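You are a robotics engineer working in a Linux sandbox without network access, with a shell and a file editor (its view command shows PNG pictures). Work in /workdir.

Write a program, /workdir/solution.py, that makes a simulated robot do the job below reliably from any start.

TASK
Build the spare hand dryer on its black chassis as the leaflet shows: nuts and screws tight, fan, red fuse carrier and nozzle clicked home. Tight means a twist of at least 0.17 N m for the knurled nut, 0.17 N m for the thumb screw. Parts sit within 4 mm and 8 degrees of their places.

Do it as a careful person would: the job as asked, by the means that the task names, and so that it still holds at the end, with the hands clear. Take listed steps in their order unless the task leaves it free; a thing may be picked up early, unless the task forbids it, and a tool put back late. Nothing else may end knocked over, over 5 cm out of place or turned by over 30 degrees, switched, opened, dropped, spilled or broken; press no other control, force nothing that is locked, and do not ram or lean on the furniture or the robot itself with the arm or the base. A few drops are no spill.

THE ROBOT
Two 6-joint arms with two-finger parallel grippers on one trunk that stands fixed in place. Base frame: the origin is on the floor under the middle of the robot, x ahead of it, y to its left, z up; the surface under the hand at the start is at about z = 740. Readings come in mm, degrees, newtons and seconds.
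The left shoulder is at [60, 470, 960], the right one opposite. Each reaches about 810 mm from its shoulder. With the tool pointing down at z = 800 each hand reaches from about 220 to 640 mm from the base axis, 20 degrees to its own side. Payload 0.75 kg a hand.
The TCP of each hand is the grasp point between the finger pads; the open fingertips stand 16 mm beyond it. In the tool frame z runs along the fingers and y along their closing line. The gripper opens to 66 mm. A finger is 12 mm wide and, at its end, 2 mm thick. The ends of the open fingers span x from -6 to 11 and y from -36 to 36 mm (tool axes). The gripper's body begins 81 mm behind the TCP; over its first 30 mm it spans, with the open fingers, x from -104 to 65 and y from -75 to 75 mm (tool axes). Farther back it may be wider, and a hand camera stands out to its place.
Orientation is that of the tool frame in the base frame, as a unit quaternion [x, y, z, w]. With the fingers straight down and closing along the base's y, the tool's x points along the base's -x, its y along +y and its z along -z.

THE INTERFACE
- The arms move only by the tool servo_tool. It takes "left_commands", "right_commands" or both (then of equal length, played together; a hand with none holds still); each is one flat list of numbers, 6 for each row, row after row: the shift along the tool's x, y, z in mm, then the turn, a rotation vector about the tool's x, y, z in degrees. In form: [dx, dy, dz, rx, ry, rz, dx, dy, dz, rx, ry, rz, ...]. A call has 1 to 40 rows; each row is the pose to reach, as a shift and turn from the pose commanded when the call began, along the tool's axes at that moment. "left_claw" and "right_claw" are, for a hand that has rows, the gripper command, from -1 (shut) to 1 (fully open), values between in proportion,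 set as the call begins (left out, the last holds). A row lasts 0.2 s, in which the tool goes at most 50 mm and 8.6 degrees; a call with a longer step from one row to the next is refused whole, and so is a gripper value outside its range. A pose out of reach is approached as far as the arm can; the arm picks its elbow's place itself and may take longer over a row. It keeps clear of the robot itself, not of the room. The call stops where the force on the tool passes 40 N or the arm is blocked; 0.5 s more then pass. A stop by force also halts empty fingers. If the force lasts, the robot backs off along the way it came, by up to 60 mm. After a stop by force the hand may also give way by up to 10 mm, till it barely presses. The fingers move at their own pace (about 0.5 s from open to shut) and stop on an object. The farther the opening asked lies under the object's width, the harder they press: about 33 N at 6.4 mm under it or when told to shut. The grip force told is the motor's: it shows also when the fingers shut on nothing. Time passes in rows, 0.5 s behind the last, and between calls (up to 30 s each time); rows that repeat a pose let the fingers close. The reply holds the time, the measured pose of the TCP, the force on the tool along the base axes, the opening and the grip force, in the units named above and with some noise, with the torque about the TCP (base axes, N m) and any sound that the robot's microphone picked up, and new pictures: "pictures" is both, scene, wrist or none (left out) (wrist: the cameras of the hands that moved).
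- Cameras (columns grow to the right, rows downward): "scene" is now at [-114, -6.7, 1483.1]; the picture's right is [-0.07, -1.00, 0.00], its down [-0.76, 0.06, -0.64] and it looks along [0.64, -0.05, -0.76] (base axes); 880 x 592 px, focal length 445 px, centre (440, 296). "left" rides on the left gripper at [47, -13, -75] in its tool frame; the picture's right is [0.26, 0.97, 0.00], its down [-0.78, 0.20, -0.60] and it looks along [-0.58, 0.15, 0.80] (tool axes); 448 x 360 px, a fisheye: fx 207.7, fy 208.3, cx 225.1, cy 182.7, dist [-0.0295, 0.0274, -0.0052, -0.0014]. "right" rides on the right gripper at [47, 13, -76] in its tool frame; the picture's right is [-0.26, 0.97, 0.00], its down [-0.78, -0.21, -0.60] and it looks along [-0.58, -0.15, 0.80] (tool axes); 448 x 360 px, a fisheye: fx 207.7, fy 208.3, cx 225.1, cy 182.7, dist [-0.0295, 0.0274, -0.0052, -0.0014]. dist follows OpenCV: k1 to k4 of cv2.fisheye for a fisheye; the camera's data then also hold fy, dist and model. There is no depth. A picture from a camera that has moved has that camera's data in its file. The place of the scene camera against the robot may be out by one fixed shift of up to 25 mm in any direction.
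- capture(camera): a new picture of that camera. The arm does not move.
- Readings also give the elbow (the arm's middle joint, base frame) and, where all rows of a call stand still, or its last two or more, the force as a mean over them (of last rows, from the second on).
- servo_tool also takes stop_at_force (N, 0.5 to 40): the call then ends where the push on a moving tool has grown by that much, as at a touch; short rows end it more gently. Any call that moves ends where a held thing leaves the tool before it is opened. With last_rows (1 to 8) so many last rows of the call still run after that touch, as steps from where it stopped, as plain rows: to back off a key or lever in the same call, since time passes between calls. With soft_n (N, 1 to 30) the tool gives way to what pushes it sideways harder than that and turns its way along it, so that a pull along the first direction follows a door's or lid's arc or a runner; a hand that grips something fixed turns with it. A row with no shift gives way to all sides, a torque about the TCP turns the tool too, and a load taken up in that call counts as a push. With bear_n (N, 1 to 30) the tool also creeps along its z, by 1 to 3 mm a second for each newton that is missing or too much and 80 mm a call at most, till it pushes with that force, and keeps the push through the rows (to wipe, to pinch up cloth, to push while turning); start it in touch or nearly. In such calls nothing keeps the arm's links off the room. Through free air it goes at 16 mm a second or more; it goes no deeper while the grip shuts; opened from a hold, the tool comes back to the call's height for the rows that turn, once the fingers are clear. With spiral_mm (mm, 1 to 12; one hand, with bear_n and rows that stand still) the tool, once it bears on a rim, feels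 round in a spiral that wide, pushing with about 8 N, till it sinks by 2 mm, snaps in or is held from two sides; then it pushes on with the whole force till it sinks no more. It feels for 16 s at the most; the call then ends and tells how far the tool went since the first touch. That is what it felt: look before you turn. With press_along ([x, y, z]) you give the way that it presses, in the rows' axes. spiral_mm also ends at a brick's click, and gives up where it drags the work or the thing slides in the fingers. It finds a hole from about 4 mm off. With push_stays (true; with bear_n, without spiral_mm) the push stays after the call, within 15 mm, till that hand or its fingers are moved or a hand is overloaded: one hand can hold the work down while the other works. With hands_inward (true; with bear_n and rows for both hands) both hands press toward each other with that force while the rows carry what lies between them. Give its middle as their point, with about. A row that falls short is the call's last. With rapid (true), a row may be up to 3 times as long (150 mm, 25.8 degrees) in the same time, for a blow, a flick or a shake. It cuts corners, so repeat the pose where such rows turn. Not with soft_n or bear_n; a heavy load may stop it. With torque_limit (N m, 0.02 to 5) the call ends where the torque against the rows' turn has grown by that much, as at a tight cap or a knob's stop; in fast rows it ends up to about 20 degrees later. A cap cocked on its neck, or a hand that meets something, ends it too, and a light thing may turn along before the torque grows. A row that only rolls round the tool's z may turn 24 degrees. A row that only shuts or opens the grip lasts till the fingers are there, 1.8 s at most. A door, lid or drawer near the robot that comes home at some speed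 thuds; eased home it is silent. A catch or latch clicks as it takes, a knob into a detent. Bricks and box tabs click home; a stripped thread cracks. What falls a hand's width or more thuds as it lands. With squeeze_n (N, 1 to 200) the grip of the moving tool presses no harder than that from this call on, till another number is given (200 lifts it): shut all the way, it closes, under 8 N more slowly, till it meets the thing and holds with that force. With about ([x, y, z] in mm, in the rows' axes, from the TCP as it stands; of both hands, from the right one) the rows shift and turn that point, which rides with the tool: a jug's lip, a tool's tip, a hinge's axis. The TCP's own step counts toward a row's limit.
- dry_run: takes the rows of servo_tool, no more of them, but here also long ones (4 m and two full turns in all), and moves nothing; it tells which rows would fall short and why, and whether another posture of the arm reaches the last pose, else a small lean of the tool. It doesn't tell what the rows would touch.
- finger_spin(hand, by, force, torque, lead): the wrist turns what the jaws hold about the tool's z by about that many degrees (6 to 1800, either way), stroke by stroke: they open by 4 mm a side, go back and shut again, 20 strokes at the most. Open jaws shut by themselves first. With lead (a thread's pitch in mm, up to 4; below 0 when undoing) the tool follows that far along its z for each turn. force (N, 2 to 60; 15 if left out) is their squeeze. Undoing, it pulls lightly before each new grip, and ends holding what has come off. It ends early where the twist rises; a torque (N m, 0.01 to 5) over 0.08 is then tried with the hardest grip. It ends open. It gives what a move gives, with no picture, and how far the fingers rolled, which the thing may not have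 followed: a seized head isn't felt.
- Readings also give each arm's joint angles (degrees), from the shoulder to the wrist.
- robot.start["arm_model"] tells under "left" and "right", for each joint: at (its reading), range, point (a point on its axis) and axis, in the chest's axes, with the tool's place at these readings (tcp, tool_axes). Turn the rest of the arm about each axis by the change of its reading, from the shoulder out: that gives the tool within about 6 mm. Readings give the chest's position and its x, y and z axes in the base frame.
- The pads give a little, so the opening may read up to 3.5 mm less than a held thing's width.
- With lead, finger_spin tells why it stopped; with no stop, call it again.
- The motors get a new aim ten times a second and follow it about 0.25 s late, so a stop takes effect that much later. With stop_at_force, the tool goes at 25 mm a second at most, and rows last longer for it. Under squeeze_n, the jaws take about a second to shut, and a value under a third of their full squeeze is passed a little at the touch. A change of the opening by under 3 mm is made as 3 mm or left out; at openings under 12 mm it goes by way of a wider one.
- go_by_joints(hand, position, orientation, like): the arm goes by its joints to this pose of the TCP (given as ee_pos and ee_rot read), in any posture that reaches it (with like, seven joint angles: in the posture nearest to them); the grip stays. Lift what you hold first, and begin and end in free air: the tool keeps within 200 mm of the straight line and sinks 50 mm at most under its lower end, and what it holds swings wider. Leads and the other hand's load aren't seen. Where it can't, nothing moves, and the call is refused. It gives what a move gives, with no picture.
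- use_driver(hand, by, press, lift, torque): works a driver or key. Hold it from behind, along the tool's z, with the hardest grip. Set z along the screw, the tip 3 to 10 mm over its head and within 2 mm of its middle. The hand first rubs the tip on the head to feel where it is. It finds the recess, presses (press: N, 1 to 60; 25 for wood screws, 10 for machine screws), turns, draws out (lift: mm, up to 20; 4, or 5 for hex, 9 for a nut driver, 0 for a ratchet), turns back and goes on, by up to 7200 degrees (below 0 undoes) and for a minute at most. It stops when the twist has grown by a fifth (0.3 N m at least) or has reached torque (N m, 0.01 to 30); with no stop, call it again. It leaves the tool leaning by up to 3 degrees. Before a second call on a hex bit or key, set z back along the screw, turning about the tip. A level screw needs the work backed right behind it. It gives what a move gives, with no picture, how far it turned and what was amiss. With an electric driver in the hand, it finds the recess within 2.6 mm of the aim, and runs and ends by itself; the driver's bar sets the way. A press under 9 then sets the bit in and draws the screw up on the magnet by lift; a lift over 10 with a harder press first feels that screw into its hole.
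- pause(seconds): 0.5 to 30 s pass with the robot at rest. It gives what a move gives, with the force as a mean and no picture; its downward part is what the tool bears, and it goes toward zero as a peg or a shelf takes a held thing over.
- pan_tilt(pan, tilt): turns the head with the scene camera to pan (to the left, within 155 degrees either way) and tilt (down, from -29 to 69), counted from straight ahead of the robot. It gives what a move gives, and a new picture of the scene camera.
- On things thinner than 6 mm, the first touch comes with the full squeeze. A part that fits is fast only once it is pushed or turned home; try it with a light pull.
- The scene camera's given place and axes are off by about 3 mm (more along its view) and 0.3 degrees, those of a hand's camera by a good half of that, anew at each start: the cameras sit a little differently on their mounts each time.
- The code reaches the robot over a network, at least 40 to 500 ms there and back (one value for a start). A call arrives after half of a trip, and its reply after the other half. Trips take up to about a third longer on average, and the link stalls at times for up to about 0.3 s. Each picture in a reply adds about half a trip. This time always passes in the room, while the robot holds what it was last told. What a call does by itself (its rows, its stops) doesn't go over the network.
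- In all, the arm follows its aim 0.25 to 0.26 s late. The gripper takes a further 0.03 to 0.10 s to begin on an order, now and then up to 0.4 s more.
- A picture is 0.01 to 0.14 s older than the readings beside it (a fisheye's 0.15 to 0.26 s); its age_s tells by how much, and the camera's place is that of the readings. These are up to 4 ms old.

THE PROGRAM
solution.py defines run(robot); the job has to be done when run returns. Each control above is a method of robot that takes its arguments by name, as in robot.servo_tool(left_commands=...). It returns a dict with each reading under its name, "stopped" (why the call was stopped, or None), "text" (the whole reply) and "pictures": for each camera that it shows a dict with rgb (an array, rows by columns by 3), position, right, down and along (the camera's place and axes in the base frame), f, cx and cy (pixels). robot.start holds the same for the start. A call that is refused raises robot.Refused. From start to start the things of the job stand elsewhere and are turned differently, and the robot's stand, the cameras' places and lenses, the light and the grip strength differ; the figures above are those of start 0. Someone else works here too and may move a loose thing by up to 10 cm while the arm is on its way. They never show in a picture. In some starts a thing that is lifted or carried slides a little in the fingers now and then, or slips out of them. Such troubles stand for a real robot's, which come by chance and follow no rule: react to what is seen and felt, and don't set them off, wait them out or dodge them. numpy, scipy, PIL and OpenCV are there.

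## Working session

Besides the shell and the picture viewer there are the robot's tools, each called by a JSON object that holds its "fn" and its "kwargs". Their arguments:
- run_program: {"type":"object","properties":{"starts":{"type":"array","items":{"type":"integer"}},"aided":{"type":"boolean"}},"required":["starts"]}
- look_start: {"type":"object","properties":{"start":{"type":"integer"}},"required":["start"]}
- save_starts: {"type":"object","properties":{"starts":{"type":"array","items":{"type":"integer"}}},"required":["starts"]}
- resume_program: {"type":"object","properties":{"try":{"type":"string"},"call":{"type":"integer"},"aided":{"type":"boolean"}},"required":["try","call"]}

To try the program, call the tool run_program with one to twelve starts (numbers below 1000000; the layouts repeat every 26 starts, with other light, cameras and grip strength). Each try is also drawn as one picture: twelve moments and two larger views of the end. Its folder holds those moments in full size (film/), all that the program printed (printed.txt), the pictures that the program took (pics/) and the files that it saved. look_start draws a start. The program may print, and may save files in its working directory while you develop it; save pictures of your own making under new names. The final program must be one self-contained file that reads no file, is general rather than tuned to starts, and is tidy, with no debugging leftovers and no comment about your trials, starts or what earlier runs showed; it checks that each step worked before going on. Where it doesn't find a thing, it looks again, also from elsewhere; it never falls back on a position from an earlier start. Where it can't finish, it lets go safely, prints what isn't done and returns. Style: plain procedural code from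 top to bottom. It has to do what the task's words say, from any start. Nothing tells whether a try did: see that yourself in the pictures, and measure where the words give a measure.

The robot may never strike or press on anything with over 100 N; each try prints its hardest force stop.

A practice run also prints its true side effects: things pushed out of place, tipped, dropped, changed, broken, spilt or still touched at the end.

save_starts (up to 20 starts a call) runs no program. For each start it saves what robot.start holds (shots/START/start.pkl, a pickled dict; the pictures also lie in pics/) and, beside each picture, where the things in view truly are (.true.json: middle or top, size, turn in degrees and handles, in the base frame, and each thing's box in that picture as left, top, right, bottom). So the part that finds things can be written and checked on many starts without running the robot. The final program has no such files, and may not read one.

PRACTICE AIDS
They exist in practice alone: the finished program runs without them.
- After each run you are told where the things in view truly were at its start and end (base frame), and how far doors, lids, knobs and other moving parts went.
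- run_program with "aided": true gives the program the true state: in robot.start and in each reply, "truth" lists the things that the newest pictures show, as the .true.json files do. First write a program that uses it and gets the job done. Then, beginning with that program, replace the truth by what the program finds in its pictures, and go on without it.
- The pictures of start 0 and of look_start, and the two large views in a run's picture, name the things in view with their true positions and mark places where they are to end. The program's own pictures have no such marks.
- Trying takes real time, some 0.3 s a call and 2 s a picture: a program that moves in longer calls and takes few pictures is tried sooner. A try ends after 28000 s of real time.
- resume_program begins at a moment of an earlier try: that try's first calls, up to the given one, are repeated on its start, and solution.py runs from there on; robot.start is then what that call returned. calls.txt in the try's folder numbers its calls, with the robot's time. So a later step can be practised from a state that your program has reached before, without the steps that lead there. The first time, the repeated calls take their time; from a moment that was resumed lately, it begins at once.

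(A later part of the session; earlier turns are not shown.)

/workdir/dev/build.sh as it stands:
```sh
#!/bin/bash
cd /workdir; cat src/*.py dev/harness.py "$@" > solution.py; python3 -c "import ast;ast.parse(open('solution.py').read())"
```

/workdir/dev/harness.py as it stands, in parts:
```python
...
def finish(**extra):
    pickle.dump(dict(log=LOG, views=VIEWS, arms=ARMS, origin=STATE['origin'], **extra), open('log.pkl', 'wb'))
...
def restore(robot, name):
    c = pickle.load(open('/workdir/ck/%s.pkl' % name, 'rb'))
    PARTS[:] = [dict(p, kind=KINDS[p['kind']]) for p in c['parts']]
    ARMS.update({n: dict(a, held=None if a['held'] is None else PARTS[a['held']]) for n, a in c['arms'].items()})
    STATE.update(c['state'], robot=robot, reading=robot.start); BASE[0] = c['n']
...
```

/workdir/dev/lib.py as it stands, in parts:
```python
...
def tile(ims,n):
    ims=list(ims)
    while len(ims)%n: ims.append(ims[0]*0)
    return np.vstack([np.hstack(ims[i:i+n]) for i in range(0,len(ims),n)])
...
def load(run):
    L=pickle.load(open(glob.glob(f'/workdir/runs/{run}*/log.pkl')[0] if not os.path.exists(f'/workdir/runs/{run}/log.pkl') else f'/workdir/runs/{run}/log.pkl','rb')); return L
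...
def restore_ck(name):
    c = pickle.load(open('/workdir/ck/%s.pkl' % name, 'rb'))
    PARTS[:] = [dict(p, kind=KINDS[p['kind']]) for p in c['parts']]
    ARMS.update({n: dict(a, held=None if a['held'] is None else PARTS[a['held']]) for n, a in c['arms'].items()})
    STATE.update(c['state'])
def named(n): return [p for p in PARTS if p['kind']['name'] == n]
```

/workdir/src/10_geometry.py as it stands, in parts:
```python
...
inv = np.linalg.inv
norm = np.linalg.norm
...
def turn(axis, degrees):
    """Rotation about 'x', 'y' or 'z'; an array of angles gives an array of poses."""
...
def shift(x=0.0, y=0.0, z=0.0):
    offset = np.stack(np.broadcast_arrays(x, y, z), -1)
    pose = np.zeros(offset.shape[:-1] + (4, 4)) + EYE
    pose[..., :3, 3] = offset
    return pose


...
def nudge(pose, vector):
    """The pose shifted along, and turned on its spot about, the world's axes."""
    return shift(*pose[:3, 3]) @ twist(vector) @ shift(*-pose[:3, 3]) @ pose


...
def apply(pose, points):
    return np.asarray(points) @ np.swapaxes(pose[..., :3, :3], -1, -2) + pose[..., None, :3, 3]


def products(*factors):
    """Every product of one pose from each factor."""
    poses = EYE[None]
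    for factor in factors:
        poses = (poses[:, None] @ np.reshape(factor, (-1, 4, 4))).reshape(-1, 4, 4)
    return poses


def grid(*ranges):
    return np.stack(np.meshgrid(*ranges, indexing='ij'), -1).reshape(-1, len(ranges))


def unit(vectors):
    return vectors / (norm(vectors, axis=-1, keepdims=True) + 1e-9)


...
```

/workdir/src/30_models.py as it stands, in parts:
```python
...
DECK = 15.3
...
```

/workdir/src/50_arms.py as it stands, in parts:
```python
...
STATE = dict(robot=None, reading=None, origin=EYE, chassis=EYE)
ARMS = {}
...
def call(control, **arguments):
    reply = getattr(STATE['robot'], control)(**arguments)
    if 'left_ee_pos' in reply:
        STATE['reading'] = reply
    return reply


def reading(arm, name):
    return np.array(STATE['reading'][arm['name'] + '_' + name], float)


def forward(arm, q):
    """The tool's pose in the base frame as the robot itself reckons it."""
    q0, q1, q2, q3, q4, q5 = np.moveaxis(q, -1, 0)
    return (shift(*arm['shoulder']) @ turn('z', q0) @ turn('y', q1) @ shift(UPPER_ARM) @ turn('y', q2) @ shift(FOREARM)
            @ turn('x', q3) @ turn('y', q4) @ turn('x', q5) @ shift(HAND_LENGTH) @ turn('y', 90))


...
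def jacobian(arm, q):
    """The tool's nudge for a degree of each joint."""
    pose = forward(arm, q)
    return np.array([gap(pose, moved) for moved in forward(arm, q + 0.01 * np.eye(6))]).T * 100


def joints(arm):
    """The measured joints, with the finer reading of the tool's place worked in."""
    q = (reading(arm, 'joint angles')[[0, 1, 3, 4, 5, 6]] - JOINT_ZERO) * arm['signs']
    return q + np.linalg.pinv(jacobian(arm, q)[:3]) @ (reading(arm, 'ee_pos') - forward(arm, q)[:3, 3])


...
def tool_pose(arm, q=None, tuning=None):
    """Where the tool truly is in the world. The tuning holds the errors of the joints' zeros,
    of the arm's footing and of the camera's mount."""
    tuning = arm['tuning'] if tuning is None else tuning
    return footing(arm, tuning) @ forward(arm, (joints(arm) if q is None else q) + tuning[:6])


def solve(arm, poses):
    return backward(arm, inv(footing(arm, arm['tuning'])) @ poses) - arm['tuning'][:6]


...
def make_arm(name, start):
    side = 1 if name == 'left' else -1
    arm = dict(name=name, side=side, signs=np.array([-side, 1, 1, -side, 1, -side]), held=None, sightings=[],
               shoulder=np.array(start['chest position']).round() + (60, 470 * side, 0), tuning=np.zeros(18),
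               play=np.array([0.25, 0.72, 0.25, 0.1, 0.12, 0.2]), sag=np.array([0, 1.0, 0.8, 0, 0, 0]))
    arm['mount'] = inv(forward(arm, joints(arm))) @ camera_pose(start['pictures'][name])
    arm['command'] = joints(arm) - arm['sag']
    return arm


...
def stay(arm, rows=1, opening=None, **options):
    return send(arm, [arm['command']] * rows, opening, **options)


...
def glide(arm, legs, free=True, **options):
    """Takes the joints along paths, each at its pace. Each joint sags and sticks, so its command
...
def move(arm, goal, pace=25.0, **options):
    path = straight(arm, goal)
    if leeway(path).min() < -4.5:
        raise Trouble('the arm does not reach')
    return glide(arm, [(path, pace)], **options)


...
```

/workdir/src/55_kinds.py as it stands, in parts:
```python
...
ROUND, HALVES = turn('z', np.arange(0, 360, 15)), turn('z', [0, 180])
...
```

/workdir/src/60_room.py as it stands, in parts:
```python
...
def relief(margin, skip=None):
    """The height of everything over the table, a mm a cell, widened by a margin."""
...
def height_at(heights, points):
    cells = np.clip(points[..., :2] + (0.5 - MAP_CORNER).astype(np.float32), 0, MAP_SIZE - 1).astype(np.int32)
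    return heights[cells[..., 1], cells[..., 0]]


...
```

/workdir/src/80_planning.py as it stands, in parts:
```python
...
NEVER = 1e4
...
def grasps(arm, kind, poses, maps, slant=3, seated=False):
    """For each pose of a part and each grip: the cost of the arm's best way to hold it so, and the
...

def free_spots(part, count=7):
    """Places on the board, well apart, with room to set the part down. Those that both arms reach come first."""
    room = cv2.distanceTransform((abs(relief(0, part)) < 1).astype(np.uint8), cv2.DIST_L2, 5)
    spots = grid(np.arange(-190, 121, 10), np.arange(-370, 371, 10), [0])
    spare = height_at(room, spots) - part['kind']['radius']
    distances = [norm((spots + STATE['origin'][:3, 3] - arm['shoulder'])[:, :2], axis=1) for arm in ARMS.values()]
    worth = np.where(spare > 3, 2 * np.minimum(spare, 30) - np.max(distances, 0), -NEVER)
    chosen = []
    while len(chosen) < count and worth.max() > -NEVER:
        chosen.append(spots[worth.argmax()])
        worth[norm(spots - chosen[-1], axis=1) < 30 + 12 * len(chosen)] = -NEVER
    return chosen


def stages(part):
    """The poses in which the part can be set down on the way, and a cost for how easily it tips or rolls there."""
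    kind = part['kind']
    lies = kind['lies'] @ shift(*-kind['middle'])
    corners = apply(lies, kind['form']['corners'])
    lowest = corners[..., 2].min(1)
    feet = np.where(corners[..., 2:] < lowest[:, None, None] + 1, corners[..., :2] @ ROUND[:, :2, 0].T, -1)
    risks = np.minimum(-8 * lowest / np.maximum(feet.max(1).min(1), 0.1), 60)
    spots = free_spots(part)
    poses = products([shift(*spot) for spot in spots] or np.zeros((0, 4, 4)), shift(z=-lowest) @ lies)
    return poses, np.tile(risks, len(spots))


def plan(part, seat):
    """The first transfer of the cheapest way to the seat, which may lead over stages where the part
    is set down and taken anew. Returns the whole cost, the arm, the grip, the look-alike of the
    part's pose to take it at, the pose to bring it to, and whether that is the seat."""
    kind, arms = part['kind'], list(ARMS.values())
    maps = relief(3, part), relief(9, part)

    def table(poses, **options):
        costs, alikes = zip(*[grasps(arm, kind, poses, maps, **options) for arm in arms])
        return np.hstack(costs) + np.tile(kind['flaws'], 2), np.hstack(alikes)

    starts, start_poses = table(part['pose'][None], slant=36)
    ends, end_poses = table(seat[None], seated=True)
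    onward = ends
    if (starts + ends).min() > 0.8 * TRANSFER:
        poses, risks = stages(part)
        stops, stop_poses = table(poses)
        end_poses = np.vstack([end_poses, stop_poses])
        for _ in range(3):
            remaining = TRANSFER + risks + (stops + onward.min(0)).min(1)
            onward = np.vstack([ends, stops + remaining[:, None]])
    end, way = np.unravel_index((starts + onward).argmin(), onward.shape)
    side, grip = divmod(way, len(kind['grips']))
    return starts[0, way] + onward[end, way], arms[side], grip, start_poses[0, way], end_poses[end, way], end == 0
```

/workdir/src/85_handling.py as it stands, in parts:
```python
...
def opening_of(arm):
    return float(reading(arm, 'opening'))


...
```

```bash
cd /workdir; python3 - <<'E'
import pickle,numpy as np
np.set_printoptions(precision=2,suppress=True,linewidth=190)
D=pickle.load(open('runs/023_start0/log.pkl','rb'))['D']
print(D[0][1])
for c,q,tau,p,F in D: print(q-c,tau,p,F)
E
```

```text
[ 29.75 -34.97  69.64   1.62  52.67 149.8 ]
[-0.27  0.28  0.28  0.3   0.03 -0.39] [-0.11 -2.53 -0.54 -0.07  0.52 -0.05] [ -19.35 -146.13    2.98] [-2.1 -1.6  6.1]
[-0.2  -0.17 -0.01  0.09  0.05 -0.19] [-0.61 -4.76 -2.34 -0.17  0.06 -0.05] [ -19.31 -146.08    2.79] [ 0.7 -1.1  9.7]
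[-0.19 -0.67 -0.23  0.09 -0.03 -0.09] [-0.3  -7.86 -4.56 -0.05 -0.46 -0.07] [ -19.19 -145.98    2.68] [ 2.5  0.6 14.9]
[-0.19 -1.09 -0.61  0.09  0.15 -0.09] [-0.18 -7.83 -2.26 -0.04  0.97 -0.1 ] [ -19.21 -146.      2.59] [-5.4 -3.8 17.6]
[-0.2  -1.61 -0.82  0.09  0.08 -0.19] [  0.04 -10.83  -4.99  -0.05   0.14  -0.09] [ -19.11 -145.98    2.59] [-1.5 -1.  22. ]
[-0.19 -2.09 -1.07  0.09  0.07 -0.09] [ -0.15 -12.53  -6.44  -0.08  -0.19  -0.08] [ -19.1  -145.89    2.49] [ 0.9  0.  24.8]
[-0.19 -2.57 -1.31  0.09  0.   -0.09] [ -0.19 -15.7   -8.38  -0.    -0.47  -0.12] [ -19.   -145.88    2.28] [ 2.1  0.5 30.6]
[-0.16 -3.05 -1.57  0.   -0.02 -0.09] [ -0.58 -18.67 -11.82  -0.1   -1.88  -0.13] [ -18.88 -145.8     2.18] [ 8.8  3.5 33.8]
[-0.69 -3.06 -1.56  0.09 -0.01 -0.09] [ -0.93 -16.67  -7.23  -0.24   0.52  -0.04] [ -19.   -145.78    2.18] [-2.9 -3.9 34.5]
[-1.16 -3.06 -1.55  0.07 -0.   -0.09] [ -0.98 -16.36  -6.93  -0.07   0.58   0.08] [ -19.09 -145.69    2.18] [-3.5 -4.1 34. ]
[-0.67 -3.03 -1.61  0.07  0.05 -0.09] [ -0.62 -16.11  -6.74  -0.02   0.64   0.14] [ -19.   -145.69    2.19] [-4.1 -3.5 33.6]
[-0.19 -3.05 -1.58  0.09  0.07 -0.19] [ -0.05 -15.38  -5.35   0.13   1.38   0.1 ] [ -19.11 -145.89    2.19] [-7.9 -4.5 33.6]
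[ 0.3  -3.04 -1.59  0.09  0.06 -0.19] [  0.4  -15.31  -6.12   0.07   0.8   -0.15] [ -19.01 -145.98    2.19] [-5.6 -2.7 32.3]
[ 0.72 -3.   -1.67  0.29  0.17 -0.29] [  0.85 -15.75  -6.84   0.35   0.47  -0.01] [ -18.96 -146.04    2.19] [-4.5 -0.7 32.5]
[ 0.22 -3.   -1.67  0.3   0.16 -0.39] [  0.37 -15.66  -6.83   0.07   0.46  -0.17] [ -18.96 -145.94    2.19] [-3.7 -1.7 32.3]
[-0.27 -3.   -1.68  0.3   0.15 -0.29] [ -0.29 -17.37  -8.45  -0.03   0.07  -0.13] [ -18.95 -145.84    2.19] [-0.2 -1.1 35. ]
[-0.19 -3.48 -1.69  0.09  0.14 -0.19] [ -0.3  -17.23  -6.77  -0.04   1.03  -0.14] [ -18.91 -145.79    2.09] [-5.8 -4.4 36.6]
[-0.09 -4.15 -1.61  0.29  0.55 -0.09] [ 0.19 -0.73  0.93  0.06  0.88  0.05] [ -20.88 -145.22    3.22] [-4.5 -2.1  3.2]
[-0.04 -3.64 -1.64 -0.02  0.2   0.01] [ 0.2  -0.36  0.82  0.02  0.65  0.01] [ -19.37 -144.93    3.29] [-3.6 -1.6  2. ]
[-0.05 -2.96 -1.74 -0.03 -0.09  0.11] [  0.27 -18.62  -9.42   0.22  -0.12  -0.01] [ -18.44 -144.5     2.07] [ 0.4  0.8 37.1]
[-0.04 -2.47 -1.75 -0.02  0.    0.11] [  0.03 -14.78  -6.16   0.04   0.64  -0.05] [ -18.64 -144.51    2.27] [-4.2 -2.5 30.9]
[ 0.03 -1.97 -1.75 -0.23  0.    0.21] [ -0.08 -15.56  -8.5    0.02  -0.62  -0.04] [ -18.61 -144.56    2.28] [ 2.5  1.2 30. ]
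[ 0.03 -2.52 -1.66 -0.23 -0.13  0.21] [ -0.17 -15.31  -6.5   -0.05   0.55  -0.08] [ -18.6  -144.55    2.27] [-3.8 -2.8 31.8]
[-0.02 -2.98 -1.69 -0.12 -0.13  0.21] [  0.52 -17.51  -8.31   0.2    0.09  -0.02] [ -18.51 -144.52    2.07] [-2.1 -0.1 35.3]
[-0.03 -3.14 -2.09 -0.12 -0.04  0.21] [ 0.17 -0.07  1.86  0.03  1.31  0.06] [ -18.82 -144.83    3.07] [-6.4 -3.2  2.7]
[-0.04 -3.27 -2.36 -0.02 -0.34  0.11] [0.16 0.2  1.92 0.03 1.27 0.05] [ -18.91 -144.67    3.15] [-6.1 -3.1  2.1]
[-0.02 -3.12 -1.94 -0.02 -0.41  0.01] [ -0.09 -17.02  -8.46   0.15  -0.06   0.16] [ -18.72 -144.37    2.25] [-0.1  0.1 34.1]
[ 0.01 -3.11 -1.49 -0.14 -0.35  0.11] [ -0.08 -15.23  -4.92   0.05   1.68  -0.02] [ -18.7  -144.4     2.36] [-8.8 -5.4 33.9]
[ 0.04 -2.99 -1.24 -0.23  0.01  0.11] [ -0.1  -14.83  -4.24   0.06   2.07  -0.04] [ -18.71 -144.46    2.38] [-10.2  -6.3  33.8]
[ 0.04 -2.78 -1.15 -0.23  0.5   0.11] [ -0.1  -15.28  -4.11   0.03   2.27  -0.05] [ -18.55 -144.4     2.31] [-11.5  -7.1  35. ]
[ 0.03 -2.77 -1.64 -0.2   0.41  0.11] [ -0.09 -19.03 -10.26   0.05  -0.56  -0.08] [ -18.34 -144.29    2.2 ] [ 2.9  1.3 37. ]
[-0.   -2.79 -2.11 -0.11  0.36  0.11] [ -0.07 -19.74 -11.46   0.15  -1.27  -0.08] [ -18.36 -144.26    2.19] [ 5.4  2.8 37. ]
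[-0.13 -2.82 -2.04 -0.47  0.29 -0.29] [ -0.3  -18.74 -10.21  -0.13  -0.63  -0.09] [ -18.43 -144.25    2.18] [ 3.4  1.1 36.3]
[-0.31 -2.83 -2.   -0.71  0.23 -0.39] [ -0.99 -19.33 -11.8   -0.54  -1.49  -0.26] [ -18.41 -144.23    2.17] [ 8.6  2.2 35.8]
[-0.32 -2.87 -1.96  0.03  0.2  -0.39] [ -0.14 -17.5   -8.41  -0.09   0.07  -0.07] [ -18.41 -144.33    2.27] [-0.9 -1.  35.2]
[-0.14 -2.86 -1.96  0.28  0.19  0.01] [ -0.17 -17.95  -8.81   0.17  -0.08   0.08] [ -18.41 -144.36    2.18] [-0.5 -0.5 35.8]
[ 0.03 -2.86 -1.96  0.52  0.19  0.11] [  0.17 -18.4   -9.51   0.44  -0.39   0.14] [ -18.42 -144.37    2.19] [ 0.7  1.1 36.1]
[ 0.3  -2.86 -1.97  0.49  0.18  0.21] [  0.42 -18.63 -10.12   0.57  -0.77   0.2 ] [ -18.29 -144.34    2.2 ] [ 1.9  2.5 35.8]
[ 0.24 -2.9  -1.91 -0.08  0.14  0.01] [  0.4  -17.56  -7.92   0.26   0.31   0.04] [ -18.43 -144.39    2.3 ] [-3.6 -1.1 35.8]
[ 0.21 -2.9  -1.91 -0.71  0.14  0.01] [  0.7  -17.83  -8.99   0.12  -0.27  -0.2 ] [ -18.45 -144.27    2.29] [-0.4  0.9 35.2]
[ 0.07 -2.89 -1.92 -0.32 -0.62 -0.09] [  0.38 -18.28 -10.26   0.15  -1.08  -0.1 ] [ -18.42 -144.28    2.28] [ 3.   2.4 34.5]
[ 0.01 -2.89 -1.93 -0.11 -1.28 -0.19] [  0.1  -14.99  -7.25   0.11  -0.31  -0.1 ] [ -18.66 -144.24    2.39] [-1.7 -1.  29.4]
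[ 0.01 -2.88 -1.95 -0.11 -0.55 -0.19] [  0.04 -16.64  -9.15   0.08  -0.83  -0.07] [ -18.56 -144.24    2.29] [ 2.5  1.4 31.7]
[-0.   -2.87 -1.95 -0.11  0.2  -0.29] [ -0.13 -17.13  -8.33   0.09  -0.01   0.  ] [ -18.47 -144.33    2.29] [-0.7 -0.7 34.3]
[-0.03 -3.11 -1.7  -0.02  0.8  -0.29] [-0.58  0.56  2.16 -0.24  1.29  0.04] [ -18.76 -144.39    3.27] [-5.6 -4.5  1.4]
[-0.03 -3.14 -1.65  0.08  1.39 -0.29] [ 0.13  0.21  1.97 -0.02  1.29  0.01] [ -18.55 -143.95    3.35] [-6.2 -3.3  2.1]
[-0.04 -2.97 -1.71  0.08  0.41 -0.29] [  0.34 -17.19  -6.93   0.16   1.22  -0.  ] [ -17.94 -143.73    2.14] [-5.2 -2.3 36.9]
[-0.03 -2.96 -1.74  0.08 -0.29 -0.29] [  0.37 -15.89  -5.55   0.22   1.49  -0.01] [ -18.04 -143.63    2.15] [-8.2 -4.  34.8]
[ 0.07 -2.95 -1.77 -0.22 -0.22 -0.74] [  0.51 -16.36  -5.93   0.03   1.38  -0.24] [ -18.08 -143.72    2.16] [-7.7 -3.9 35.5]
[ 0.07 -2.94 -1.79 -0.22 -0.23 -0.79] [  0.47 -17.27  -8.59  -0.18  -0.06  -0.36] [ -17.94 -143.74    2.16] [-0.1  0.2 34.5]
[ 0.04 -2.94 -1.78 -0.13 -0.23 -0.04] [  0.54 -17.83  -8.4    0.18   0.28   0.02] [ -17.95 -143.72    2.15] [-2.   0.1 36.3]
[ 0.04 -2.92 -1.82 -0.13 -0.19  0.71] [ -0.09 -16.68  -6.41   0.28   1.15   0.19] [ -17.96 -143.72    2.16] [-6.5 -3.6 35.7]
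[ 0.   -2.9  -1.86 -0.01 -0.13  0.46] [  0.21 -15.37  -5.64   0.45   1.22   0.27] [ -18.04 -143.67    2.16] [-7.3 -3.2 33.2]
[ 0.   -2.87 -1.92 -0.01 -0.05  0.41] [  0.25 -15.23  -5.56   0.37   1.22   0.18] [ -18.1  -143.65    2.16] [-7.3 -3.3 32.9]
[ 0.   -2.86 -1.95 -0.01 -0.   -0.34] [  0.45 -15.72  -6.04   0.26   1.03  -0.02] [ -18.1  -143.66    2.16] [-6.6 -2.9 33.5]
[ 0.   -2.86 -1.95 -0.01 -0.   -0.99] [  0.47 -17.85  -8.81  -0.15  -0.02  -0.39] [ -18.09 -143.66    2.16] [-0.3  0.  35.7]
[ 0.08  0.5  -0.16 -0.22  0.07  0.01] [-0.16 -2.57  0.1  -0.09  0.9  -0.13] [ -18.41 -143.85    2.97] [-4.3 -3.2  6.9]
```

```bash
cd /workdir; cat > dev/x6.py <<'E'
def run(robot):
    D=[]
    try:
        restore(robot,'020_start0_154'); arm=ARMS['right']
        move(arm,shift(z=25)@tool_pose(arm))
        c0=arm['command'].copy()
        def go(c):
            pose=forward(arm,c); t=STATE['reading']['clock']
            r=call('go_by_joints',hand='right',position=pose[:3,3].tolist(),orientation=Rotation.from_matrix(pose[:3,:3]).as_quat().tolist(),like=reading(arm,'joint angles').tolist())
            arm['command']=c; D.append((c-c0,joints(arm)-c,r['clock']-t,reading(arm,'wrist_force'),r['stopped']))
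        go(c0); c=c0.copy()
        for j in (0,1,4):
            for s in [.25]*8+[-.25]*8:
                c=c+np.eye(6)[j]*s; go(c)
        print(STATE['reading']['text'][:200])
    except Exception: traceback.print_exc(file=sys.stdout)
    finish(D=D)
E
dev/build.sh dev/x6.py
```

```text
(no output)
```

{"fn": "resume_program", "kwargs": {"try": "020_start0", "call": 154}}

```text
start 0: the program ran to its end; ended at 498 s after 50 calls; force stops 0; side effects: dryer mount is still touched; picture: runs/024_start0/film.png
truly, at the start (base frame, mm): motor middle [508.0, 186.0, 774.0], turned -6.0 degrees; dryer cover middle [547.0, -397.0, 802.0], turned -13.0 degrees; heater cassette middle [395.0, 118.0, 777.0], turned -90.0 degrees; sensor board middle [463.0, 356.0, 746.0], turned 15.0 degrees; air filter middle [317.0, 250.0, 777.0], turned -29.0 degrees; capacitor middle [500.0, 246.0, 775.0], turned -152.0 degrees; motor mount middle [328.0, -167.0, 755.0], turned -133.0 degrees; motor mount middle [337.0, 8.0, 755.0], turned 116.0 degrees; fan wheel middle [575.0, 94.0, 758.0], turned 167.0 degrees; fuse carrier middle [646.0, 109.0, 756.0], turned 141.0 degrees; nozzle middle [360.0, -375.0, 762.0], turned -90.0 degrees; knurled nut middle [627.0, 201.0, 756.0], turned -52.0 degrees; thumb screw middle [348.0, -59.0, 760.0], turned -27.0 degrees; knurled nut middle [497.0, 47.0, 756.0], turned -100.0 degrees; thumb screw middle [360.0, -283.0, 764.0], turned 90.0 degrees; grey work board middle [485.0, -70.0, 751.0], turned -90.0 degrees
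truly, at the end (base frame, mm): motor middle [508.0, 186.0, 774.0], turned -6.0 degrees; dryer cover middle [547.0, -397.0, 802.0], turned -13.0 degrees; heater cassette middle [395.0, 118.0, 777.0], turned -90.0 degrees; sensor board middle [463.0, 356.0, 746.0], turned 15.0 degrees; air filter middle [317.0, 250.0, 777.0], turned -29.0 degrees; capacitor middle [500.0, 246.0, 775.0], turned -152.0 degrees; motor mount middle [328.0, -167.0, 755.0], turned -133.0 degrees; motor mount middle [568.0, -129.0, 835.0], turned 6.0 degrees; fan wheel middle [575.0, 94.0, 758.0], turned 166.0 degrees; fuse carrier middle [646.0, 109.0, 756.0], turned 141.0 degrees; nozzle middle [360.0, -375.0, 762.0], turned -90.0 degrees; knurled nut middle [627.0, 201.0, 756.0], turned -53.0 degrees; thumb screw middle [348.0, -59.0, 760.0], turned -27.0 degrees; knurled nut middle [497.0, 47.0, 756.0], turned -101.0 degrees; thumb screw middle [360.0, -283.0, 764.0], turned 90.0 degrees; dryer chassis middle [520.0, -70.0, 795.0], turned -90.0 degrees
clock: 497.9
left_ee_pos: [318.2, 507.2, 1057.6]
left_ee_rot: [-0.067, 0.998, 0.001, 0.012]
left_wrist_force: [0.1, -0.4, -0.4]
left_ft_torque: [0.03, 0.02, 0.03]
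left_opening: 65.9
left_grip_force: 0
```

```bash
cd /workdir; python3 - <<'E'
import pickle,numpy as np,glob
np.set_printoptions(precision=2,suppress=True,linewidth=190)
D=pickle.load(open(sorted(glob.glob('runs/*/log.pkl'))[-1],'rb'))['D']
for c,e,t,F,s in D: print(c[[0,1,4]],e,round(t,1),F,s or '')
E
```

```text
[0. 0. 0.] [ 0.3   2.22  0.83 -0.17 -0.13  0.2 ] 1.1 [ 9.9  7.1 -3.1] 
[0.25 0.   0.  ] [ 0.06  2.2   0.82 -0.17 -0.17  0.2 ] 1.1 [10.5  7.7 -3.8] 
[0.5 0.  0. ] [-0.2   2.21  0.78  0.13 -0.11 -0.  ] 1.1 [ 5.9  3.7 -4.2] 
[0.75 0.   0.  ] [-0.44  2.13  0.8   0.13  0.14 -0.  ] 1.0 [-1.4 -1.1 -4.5] 
[1. 0. 0.] [-0.37  2.17  0.67  0.14 -0.1  -0.  ] 1.2 [15.1 10.7 -2.9] 
[1.25 0.   0.  ] [-0.3   2.07  0.75  0.14  0.07 -0.  ] 1.1 [ 3.2  1.5 -4.1] 
[1.5 0.  0. ] [-0.27  2.05  0.72  0.04  0.05  0.1 ] 1.0 [ 3.8  2.  -3.8] 
[1.75 0.   0.  ] [-0.2   2.04  0.69 -0.16 -0.18  0.1 ] 1.1 [13.1  9.4 -3.3] 
[2. 0. 0.] [-0.37  2.04  0.73 -0.06 -0.43  0.1 ] 1.1 [18.8 13.5 -2.2] 
[1.75 0.   0.  ] [-0.03  1.91  1.08  0.03 -0.62 -0.  ] 1.1 [17.  13.3 -3.2] 
[1.5 0.  0. ] [ 0.23  1.9   1.06 -0.06 -0.34 -0.  ] 1.0 [ 7.5  5.8 -3.1] 
[1.25 0.   0.  ] [ 0.35  1.78  0.91 -0.07  0.12 -0.  ] 1.1 [-5.3 -3.5 -3.1] 
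[1. 0. 0.] [ 0.35  1.79  0.66 -0.06  0.28 -0.  ] 1.1 [-2.2 -0.7 -2.2] 
[0.75 0.   0.  ] [ 0.32  1.74  0.66  0.05  0.09 -0.1 ] 1.1 [ 0.1  0.5 -2.7] 
[0.5 0.  0. ] [ 0.35  1.75  0.65  0.04  0.18 -0.1 ] 1.1 [ 0.   0.7 -2.6] 
[0.25 0.   0.  ] [ 0.32  1.75  0.62  0.02  0.15 -0.1 ] 1.0 [-0.6 -0.5 -3.6] 
[0. 0. 0.] [ 0.32  1.75  0.58  0.04  0.16 -0.1 ] 1.1 [ 1.4  0.9 -2.2] 
[0.   0.25 0.  ] [ 0.31  1.48  0.79  0.03 -0.37 -0.1 ] 1.1 [14.   9.6 -1. ] 
[0.  0.5 0. ] [ 0.33  1.24  0.84 -0.16 -0.27 -0.1 ] 1.1 [ 4.3  3.8 -1. ] 
[0.   0.75 0.  ] [ 0.31  0.92  0.45 -0.17  0.37 -0.1 ] 1.1 [-16.9 -10.3   0.2] 
[0. 1. 0.] [ 0.3   0.72  0.48 -0.17 -0.07 -0.1 ] 1.1 [4.4 3.  3. ] 
[0.   1.25 0.  ] [ 0.3   0.73  0.69 -0.17  0.1  -0.1 ] 1.1 [-14.4 -10.4   0.1] 
[0.  1.5 0. ] [ 0.28  0.64  0.54 -0.15 -0.13 -0.  ] 1.1 [4.9 2.9 2.8] 
[0.   1.75 0.  ] [ 0.25  0.73  0.65 -0.06  0.27 -0.  ] 1.1 [-16.  -11.1   0.3] 
[0. 2. 0.] [ 0.22  0.62  0.78 -0.06 -0.32 -0.  ] 1.1 [3.5 3.4 2.5] 
[0.   1.75 0.  ] [ 0.23  0.85  0.82 -0.06  0.13 -0.  ] 1.1 [-15.3 -10.6   0. ] 
[0.  1.5 0. ] [ 0.24  1.1   0.27  0.04  0.18 -0.1 ] 1.2 [0.2 0.8 1. ] 
[0.   1.25 0.  ] [ 0.23  1.39  0.3  -0.06  0.04 -0.  ] 1.1 [9.7 6.8 0.8] 
[0. 1. 0.] [ 0.2   1.6   0.36 -0.07  0.27 -0.  ] 1.1 [ 1.7  1.2 -0.4] 
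[0.   0.75 0.  ] [ 0.2   1.82  0.36 -0.07  0.38 -0.  ] 1.1 [-1.5  0.  -2.3] 
[0.  0.5 0. ] [ 0.19  2.04  0.37 -0.07  0.5  -0.  ] 1.1 [-3.9 -1.7 -3. ] 
[0.   0.25 0.  ] [ 0.2   2.31  0.3  -0.07  0.12 -0.  ] 1.1 [12.6  8.8 -4.5] 
[0. 0. 0.] [ 0.18  2.54  0.33 -0.08  0.32 -0.  ] 1.0 [ 2.7  2.5 -5.3] 
[0.   0.   0.25] [ 0.19  2.31  0.28 -0.07  0.03 -0.  ] 1.1 [17.3 12.8 -3.1] 
[0.  0.  0.5] [ 0.19  2.    0.98 -0.07 -0.61 -0.  ] 1.1 [18.7 14.2 -2.9] 
[0.   0.   0.75] [ 0.19  1.86  0.79  0.12  0.06 -0.2 ] 1.1 [ 3.8  3.8 -3.3] 
[0. 0. 1.] [ 0.17  1.86  0.77  0.15 -0.2  -0.2 ] 1.1 [ 4.1  2.7 -4.3] 
[0.   0.   1.25] [ 0.15  1.87  0.71  0.14 -0.42 -0.1 ] 1.0 [15.  10.  -2.3] 
[0.  0.  1.5] [ 0.14  1.81  0.68  0.14  0.19 -0.1 ] 1.1 [-2.7 -0.8 -3.1] 
[0.   0.   1.75] [ 0.16  1.86  0.56  0.05 -0.16 -0.1 ] 1.0 [12.8  9.7 -2.5] 
[0. 0. 2.] [ 0.13  1.76  0.48  0.04  0.31 -0.1 ] 1.1 [-7.5 -4.9 -3.5] 
[0.   0.   1.75] [ 0.14  1.76  0.36  0.04  0.63 -0.1 ] 1.1 [-7.7 -4.9 -3.2] 
[0.  0.  1.5] [ 0.16  1.81  0.89  0.05 -0.61 -0.1 ] 1.1 [16.2 11.4 -0.5] 
[0.   0.   1.25] [ 0.15  1.76  1.    0.04 -0.33 -0.1 ] 1.1 [ 1.2  0.6 -3.6] 
[0. 0. 1.] [ 0.13  1.72  0.55  0.04  0.35 -0.1 ] 1.1 [-6.7 -4.  -3.3] 
[0.   0.   0.75] [ 0.14  1.67  0.16  0.04  0.83 -0.1 ] 1.1 [-10.   -5.4  -2.8] 
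[0.  0.  0.5] [ 0.14  1.77  0.39  0.04 -0.08 -0.1 ] 1.0 [12.9 10.6 -1.5] 
[0.   0.   0.25] [ 0.11  1.69  0.53  0.03  0.29 -0.1 ] 1.1 [-7.4 -4.5 -2.2] 
[0. 0. 0.] [ 0.1   1.69  0.46  0.03  0.58 -0.1 ] 1.1 [-7.1 -4.6 -2.5] 
```

```bash
cd /workdir; python3 - <<'E'
exec(open('/workdir/dev/lib.py').read())
L=load('024_start0'); ARMS.update(L['arms']); arm=ARMS['right']
G=[(kw,r) for c,kw,r,t in L['log'] if c=='go_by_joints']
P=np.array([k['position'] for k,r in G]); F=np.array([r['right_wrist_force'] for k,r in G]); Tq=np.array([r['right_ft_torque'] for k,r in G])
E=np.array([d[1] for d in L['D']])
# estimate the true joint command from the torques
K=np.radians([43,265,227,10,37,10.4])
rows=[]
for (k,r),e in zip(G,E):
    STATE['reading']=r; q=joints(arm); J=jacobian(arm,q)
    tau=J[:3].T@np.array(r['right_wrist_force'])/1000*57.3+J[3:].T@np.array(r['right_ft_torque'])
    rows.append(np.r_[tau,e])
rows=np.array(rows); print(q)
print(rows[:34].round(2))
Fr=F[:,:2]@unit(P[0,:2]-arm['shoulder'][:2])
for g in (.25,.5,1,2):
    res=np.round(P/g)*g-P
    print(g,[np.corrcoef(res[:,i],Fr)[0,1].round(2) for i in range(3)],[np.corrcoef(res[:,i],E[:,4])[0,1].round(2) for i in range(3)])
E
```

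```text
[  35.08  -26.87   37.27   -1.91   68.09 -158.7 ]
[[ 0.03  0.48 -2.02 -0.   -2.22  0.09  0.3   2.22  0.83 -0.17 -0.13  0.2 ]
 [ 0.2   0.79 -2.02  0.04 -2.38  0.02  0.06  2.2   0.82 -0.17 -0.17  0.2 ]
 [-0.29  1.58 -0.51 -0.09 -1.34  0.08 -0.2   2.21  0.78  0.13 -0.11 -0.  ]
 [-0.09  2.82  1.83 -0.02  0.4   0.03 -0.44  2.13  0.8   0.13  0.14 -0.  ]
 [ 0.06 -0.28 -3.59  0.01 -3.38 -0.01 -0.37  2.17  0.67  0.14 -0.1  -0.  ]
 [-0.35  2.06  0.46 -0.06 -0.55 -0.02 -0.3   2.07  0.75  0.14  0.07 -0.  ]
 [-0.28  1.82  0.2  -0.09 -0.68 -0.07 -0.27  2.05  0.72  0.04  0.05  0.1 ]
 [-0.01  0.26 -2.85  0.02 -2.9  -0.02 -0.2   2.04  0.69 -0.16 -0.18  0.1 ]
 [-0.13 -1.23 -4.99 -0.16 -4.31  0.03 -0.37  2.04  0.73 -0.06 -0.43  0.1 ]
 [ 0.38 -0.46 -4.3   0.05 -3.98  0.05 -0.03  1.91  1.08  0.03 -0.62 -0.  ]
 [ 0.11  0.81 -1.34  0.11 -1.7   0.06  0.23  1.9   1.06 -0.06 -0.34 -0.  ]
 [ 0.21  2.52  2.54  0.17  1.27 -0.02  0.35  1.78  0.91 -0.07  0.12 -0.  ]
 [ 0.37  1.67  1.38  0.1   0.61  0.05  0.35  1.79  0.66 -0.06  0.28 -0.  ]
 [ 0.22  1.51  0.72  0.15 -0.05  0.01  0.32  1.74  0.66  0.05  0.09 -0.1 ]
 [ 0.36  1.55  0.79  0.19  0.04  0.    0.35  1.75  0.65  0.04  0.18 -0.1 ]
 [-0.03  2.19  1.32  0.11  0.21  0.01  0.32  1.75  0.62  0.02  0.15 -0.1 ]
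 [-0.08  1.25  0.42  0.09 -0.13  0.05  0.32  1.75  0.58  0.04  0.16 -0.1 ]
 [-0.08 -1.2  -3.81  0.   -3.15  0.04  0.31  1.48  0.79  0.03 -0.37 -0.1 ]
 [ 0.5   0.03 -1.03  0.15 -1.01 -0.08  0.33  1.24  0.84 -0.16 -0.27 -0.1 ]
 [ 0.73  1.99  4.77  0.18  3.76 -0.05  0.31  0.92  0.45 -0.17  0.37 -0.1 ]
 [ 0.08 -2.27 -2.19 -0.17 -1.01 -0.13  0.3   0.72  0.48 -0.17 -0.07 -0.1 ]
 [-0.11  1.9   4.36 -0.07  3.38 -0.11  0.3   0.73  0.69 -0.17  0.1  -0.1 ]
 [-0.14 -2.23 -2.24 -0.16 -1.09 -0.11  0.28  0.64  0.54 -0.15 -0.13 -0.  ]
 [ 0.07  2.07  4.77  0.01  3.7  -0.09  0.25  0.73  0.65 -0.06  0.27 -0.  ]
 [ 0.6  -2.   -1.95  0.06 -0.93 -0.12  0.22  0.62  0.78 -0.06 -0.32 -0.  ]
 [ 0.08  2.19  4.69 -0.02  3.55 -0.11  0.23  0.85  0.82 -0.06  0.13 -0.  ]
 [ 0.25 -0.54 -0.35  0.05 -0.02  0.06  0.24  1.1   0.27  0.04  0.18 -0.1 ]
 [ 0.13 -1.79 -3.16  0.02 -2.24 -0.07  0.23  1.39  0.3  -0.06  0.04 -0.  ]
 [ 0.09 -0.13 -0.52  0.05 -0.52 -0.06  0.2   1.6   0.36 -0.07  0.27 -0.  ]
 [ 0.43  1.41  0.94  0.24  0.19  0.1   0.2   1.82  0.36 -0.07  0.38 -0.  ]
 [ 0.4   2.2   1.93  0.25  0.81  0.1   0.19  2.04  0.37 -0.07  0.5  -0.  ]
 [-0.03  0.99 -2.31 -0.02 -2.74  0.08  0.2   2.31  0.3  -0.07  0.12 -0.  ]
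 [ 0.24  2.69  0.75  0.14 -0.6   0.08  0.18  2.54  0.33 -0.08  0.32 -0.  ]
 [ 0.36 -0.49 -4.25  0.09 -3.95  0.07  0.19  2.31  0.28 -0.07  0.03 -0.  ]]
0.25 [np.float64(-0.38), np.float64(0.18), np.float64(-0.09)] [np.float64(0.39), np.float64(-0.23), np.float64(-0.03)]
0.5 [np.float64(0.49), np.float64(0.05), np.float64(-0.03)] [np.float64(-0.5), np.float64(0.03), np.float64(-0.02)]
1 [np.float64(0.06), np.float64(-0.13), np.float64(0.08)] [np.float64(-0.06), np.float64(0.08), np.float64(-0.06)]
2 [np.float64(-0.02), np.float64(-0.19), np.float64(0.3)] [np.float64(0.11), np.float64(0.22), np.float64(0.06)]
```

```bash
cd /workdir; sed -i 's/play=np.array(\[0.25, 0.72, 0.25, 0.1, 0.12, 0.2\])/play=np.array([0.3, 0.82, 0.2, 0.1, 0.1, 0.2])/' src/50_arms.py
cat > dev/x6.py <<'E'
def run(robot):
    try:
        restore(robot,'020_start0_154'); arm=ARMS['right']; arm['play']=np.array([0.3, 0.82, 0.2, 0.1, 0.1, 0.2])
        stay(arm,2,opening=0,squeeze_n=200)
        goal=shift(46.1,-58.57,DECK)
        out=unit((goal[:3,3]+STATE['origin'][:3,3]-arm['shoulder'])*(1,1,0)); R=np.array([out,np.cross((0,0,1),out),(0,0,1)])
        err=lambda: (apply(tool_pose(arm)@arm['hold'],(0,0,0))[0]-goal[:3,3])
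        P=tool_pose(arm)@arm['hold']; G=nudge(P,np.r_[goal[:3,3]-P[:3,3],0,0,0])@inv(arm['hold'])
        aim=-0.8*out
        for rep in range(40):
            here=tool_pose(arm); z=err()[2]
            up=solve(arm,np.array([shift(z=max(0,27-z))@here,shift(*aim)@shift(z=30)@G]))
            down=solve(arm,shift(*aim)@shift(z=np.linspace(30,19,4))@G)
            glide(arm,[(up,6),(down,4)],free=False); stay(arm); e1=err()
            print(rep,(R@aim)[:2],R@e1,reading(arm,'wrist_force')[2],opening_of(arm),'IN' if e1[2]<23.3 else '')
            if e1[2]>23.3: aim=aim+0.4*(out*1.0-e1)*(1,1,0)
    except Exception: traceback.print_exc(file=sys.stdout)
    finish()
E
dev/build.sh dev/x6.py
```

```text
(no output)
```

{"fn": "resume_program", "kwargs": {"try": "020_start0", "call": 154}}

```text
start 0: the program ran to its end; ended at 596 s after 81 calls; force stops 0; side effects: dryer mount is still touched; picture: runs/025_start0/film.png
truly, at the start (base frame, mm): motor middle [508.0, 186.0, 774.0], turned -6.0 degrees; dryer cover middle [547.0, -397.0, 802.0], turned -13.0 degrees; heater cassette middle [395.0, 118.0, 777.0], turned -90.0 degrees; sensor board middle [463.0, 356.0, 746.0], turned 15.0 degrees; air filter middle [317.0, 250.0, 777.0], turned -29.0 degrees; capacitor middle [500.0, 246.0, 775.0], turned -152.0 degrees; motor mount middle [328.0, -167.0, 755.0], turned -133.0 degrees; motor mount middle [337.0, 8.0, 755.0], turned 116.0 degrees; fan wheel middle [575.0, 94.0, 758.0], turned 167.0 degrees; fuse carrier middle [646.0, 109.0, 756.0], turned 141.0 degrees; nozzle middle [360.0, -375.0, 762.0], turned -90.0 degrees; knurled nut middle [627.0, 201.0, 756.0], turned -52.0 degrees; thumb screw middle [348.0, -59.0, 760.0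], turned -27.0 degrees; knurled nut middle [497.0, 47.0, 756.0], turned -100.0 degrees; thumb screw middle [360.0, -283.0, 764.0], turned 90.0 degrees; grey work board middle [485.0, -70.0, 751.0], turned -90.0 degrees
truly, at the end (base frame, mm): motor middle [508.0, 186.0, 774.0], turned -6.0 degrees; dryer cover middle [547.0, -397.0, 802.0], turned -13.0 degrees; heater cassette middle [395.0, 118.0, 777.0], turned -90.0 degrees; sensor board middle [463.0, 356.0, 746.0], turned 15.0 degrees; air filter middle [317.0, 250.0, 777.0], turned -28.0 degrees; capacitor middle [500.0, 246.0, 775.0], turned -152.0 degrees; motor mount middle [328.0, -167.0, 755.0], turned -133.0 degrees; motor mount middle [565.0, -129.0, 790.0], turned 5.0 degrees; fan wheel middle [575.0, 94.0, 758.0], turned 167.0 degrees; fuse carrier middle [646.0, 109.0, 756.0], turned 141.0 degrees; nozzle middle [360.0, -375.0, 762.0], turned -90.0 degrees; knurled nut middle [627.0, 201.0, 756.0], turned -52.0 degrees; thumb screw middle [348.0, -59.0, 760.0], turned -27.0 degrees; knurled nut middle [497.0, 47.0, 756.0], turned -100.0 degrees; thumb screw middle [360.0, -283.0, 764.0], turned 90.0 degrees; dryer chassis middle [520.0, -70.0, 795.0], turned -90.0 degrees
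0 [-0.8  0. ] [ 0.82 -0.18 24.65] 7.7 16.6 
1 [-0.73  0.07] [ 0.72  0.19 20.2 ] 4.5 16.6 IN
2 [-0.73  0.07] [ 0.67  0.21 19.41] 3.1 18.6 IN
3 [-0.73  0.07] [ 1.08  0.8  20.53] 3.2 18.6 IN
4 [-0.73  0.07] [-0.68 -0.25 18.26] 1.6 18.6 IN
5 [-0.73  0.07] [ 1.86 -0.34 24.9 ] 8.4 18.6 
6 [-1.07  0.21] [ 1.34  0.47 24.34] 6.7 18.6 
7 [-1.21  0.02] [ 0.45 -0.56 24.32] 7.6 18.6 
8 [-0.99  0.24] [ 1.74  0.34 24.3 ] 6.9 18.6 
9 [-1.28  0.11] [-0.41  0.   18.77] 3.2 18.6 IN
10 [-1.28  0.11] [ 1.45 -0.5  24.82] 7.8 18.6 
11 [-1.46  0.31] [-0.52  0.44 18.56] 2.6 18.6 IN
12 [-1.46  0.31] [ 0.66 -0.37 20.13] 3.4 18.6 IN
13 [-1.46  0.31] [-0.55  0.99 19.52] 3.0 18.6 IN
14 [-1.46  0.31] [ 1.47 -0.38 24.32] 7.8 18.6 
15 [-1.65  0.46] [-0.05  0.85 19.53] 2.6 18.6 IN
16 [-1.65  0.46] [ 0.72 -0.51 21.23] 4.0 18.6 IN
17 [-1.65  0.46] [-0.6   0.57 19.15] 1.6 18.6 IN
18 [-1.65  0.46] [ 0.51 -0.25 20.33] 3.0 18.6 IN
19 [-1.65  0.46] [-0.07  0.86 19.7 ] 3.6 18.6 IN
20 [-1.65  0.46] [-0.63  0.38 18.87] 3.6 18.6 IN
21 [-1.65  0.46] [-1.04 -0.14 18.26] 2.0 18.6 IN
22 [-1.65  0.46] [ 0.62  0.05 20.83] 3.5 18.6 IN
23 [-1.65  0.46] [-1.09  0.4  18.25] 2.7 18.6 IN
24 [-1.65  0.46] [ 0.03  0.78 19.91] 3.2 18.6 IN
25 [-1.65  0.46] [-1.66  0.41 17.66] 1.6 18.6 IN
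26 [-1.65  0.46] [ 0.74 -0.71 24.52] 8.1 18.6 
27 [-1.55  0.75] [-0.94  0.38 17.73] 2.1 18.6 IN
28 [-1.55  0.75] [ 1.12  0.95 24.68] 8.9 18.6 
29 [-1.59  0.37] [-0.32 -0.43 18.64] 4.3 18.6 IN
30 [-1.59  0.37] [ 1.02  0.06 24.34] 9.1 18.6 
31 [-1.6   0.34] [ 0.19 -0.31 19.34] 2.7 18.6 IN
32 [-1.6   0.34] [ 0.32  0.94 20.01] 4.3 18.6 IN
33 [-1.6   0.34] [-0.85 -0.48 18.05] 3.0 18.6 IN
34 [-1.6   0.34] [ 0.11  0.74 19.73] 2.6 18.6 IN
35 [-1.6   0.34] [-0.64 -0.21 18.94] 3.0 18.6 IN
36 [-1.6   0.34] [-1.16 -0.45 17.27] 2.9 18.6 IN
37 [-1.6   0.34] [-0.33  0.53 19.04] 3.3 18.6 IN
38 [-1.6   0.34] [ 0.34 -0.15 20.13] 4.0 18.6 IN
39 [-1.6   0.34] [-1.34  0.6  18.05] 2.9 18.6 IN
```

```bash
cd /workdir; python3 - <<'E'
s=open('/workdir/src/80_planning.py').read()
a=s.index("def free_spots"); b=s.index("def plan(")
s=s[:a]+'''def free_spots(part, count=7):
    """Places on the board, well apart, with room to set the part down. Those that both arms reach come first."""
    room = cv2.distanceTransform((abs(relief(0, part)) < 1).astype(np.uint8), cv2.DIST_L2, 5)
    spots = grid(np.arange(-190, 121, 10), np.arange(-370, 371, 10), [0])
    spare = height_at(room, spots) - min(part['kind']['radius'], 36)
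    distances = [norm((spots + STATE['origin'][:3, 3] - arm['shoulder'])[:, :2], axis=1) for arm in ARMS.values()]
    worth = np.where(spare > 3, 2 * np.minimum(spare, 30) - np.max(distances, 0), -NEVER)
    chosen = []
    while len(chosen) < count and worth.max() > -NEVER:
        chosen.append(spots[worth.argmax()])
        worth[norm(spots - chosen[-1], axis=1) < 30 + 12 * len(chosen)] = -NEVER
    return np.reshape(chosen, (-1, 3))


def stages(part):
    """The poses in which the part can be set down on the way, and a cost for how easily it tips or rolls there."""
    kind = part['kind']
    lies = kind['lies'] @ shift(*-kind['middle'])
    corners = apply(lies, kind['form']['corners'])
    lowest = corners[..., 2].min(1)
    feet = np.where(corners[..., 2:] < lowest[:, None, None] + 1, corners[..., :2] @ ROUND[:, :2, 0].T, -1)
    risks = np.minimum(-8 * lowest / np.maximum(feet.max(1).min(1), 0.1), 60)
    spots = free_spots(part)
    poses = products(shift(*spots.T), shift(z=-lowest) @ lies)
    clear = abs(height_at(relief(6, part), apply(poses, kind['points']))).max(1) < 1
    return poses[clear], np.tile(risks, len(spots))[clear]


'''+s[b:]
open('/workdir/src/80_planning.py','w').write(s)
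E
python3 dev/p1.py | grep -E "^(motor [0-9]|nozzle)"; python3 - <<'E'
exec(open('/workdir/dev/lib.py').read())
restore_ck('019_start0_133'); part=named('motor')[0]; K=part['kind']; maps=relief(3,part),relief(9,part)
print(len(K['grips']), free_spots(part))
for arm in ARMS.values():
    print(grasps(arm,K,part['pose'][None],maps,36)[0].min(), grasps(arm,K,(shift(46,0,DECK+12)@turn('z',90))[None],maps,seated=True)[0].min())
L=load('025_start0'); print([(r['right_opening'],r['right_grip_force'],r['clock']) for c,k,r,t in L['log'][:9]]); print(L['log'][0][2].keys())
E
```

```text
motor 127 left w 44 from [-12. 256.  25.] tilt 0 to [-160.  120.   25.] up [0. 0. 1.] tilt 0 False 1.2s
motor 18 right w 44 from [-160.  120.   25.] tilt 20 to [46.  0. 52.] up [0. 0. 1.] tilt 20 True 0.0s
nozzle 9 right w 54 from [-160. -305.   13.] tilt 9 to [-36.   0. 113.] up [0. 0. 1.] tilt 10 True 0.1s
490 [[-140  110    0]
 [-150  -50    0]
 [ -80  130    0]
 [ -50  190    0]
 [-130  290    0]
 [ -80 -150    0]
 [  10  240    0]]
0.2790022179882259 10000.001087111026
10000.0 12.000000188902634
[(16.6, 26.8, 444.7), (16.6, 27.0, 447.2), (16.6, 26.7, 448.3), (16.6, 27.1, 450.7), (16.6, 26.8, 451.8), (17.3, 27.9, 454.5), (18.6, 32.9, 455.6), (18.6, 32.9, 458.2), (18.6, 32.5, 459.3)]
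dict_keys(['stopped', 'text', 'clock', 'left_ee_pos', 'left_ee_rot', 'left_wrist_force', 'left_mean force', 'left_ft_torque', 'left_opening', 'left_grip_force', 'left_joint angles', 'left_elbow', 'right_ee_pos', 'right_ee_rot', 'right_wrist_force', 'right_mean force', 'right_ft_torque', 'right_opening', 'right_grip_force', 'right_joint angles', 'right_elbow', "right joints allow a turn about the tool's z of", 'chest position', 'chest axes', 'head pan, tilt'])
```

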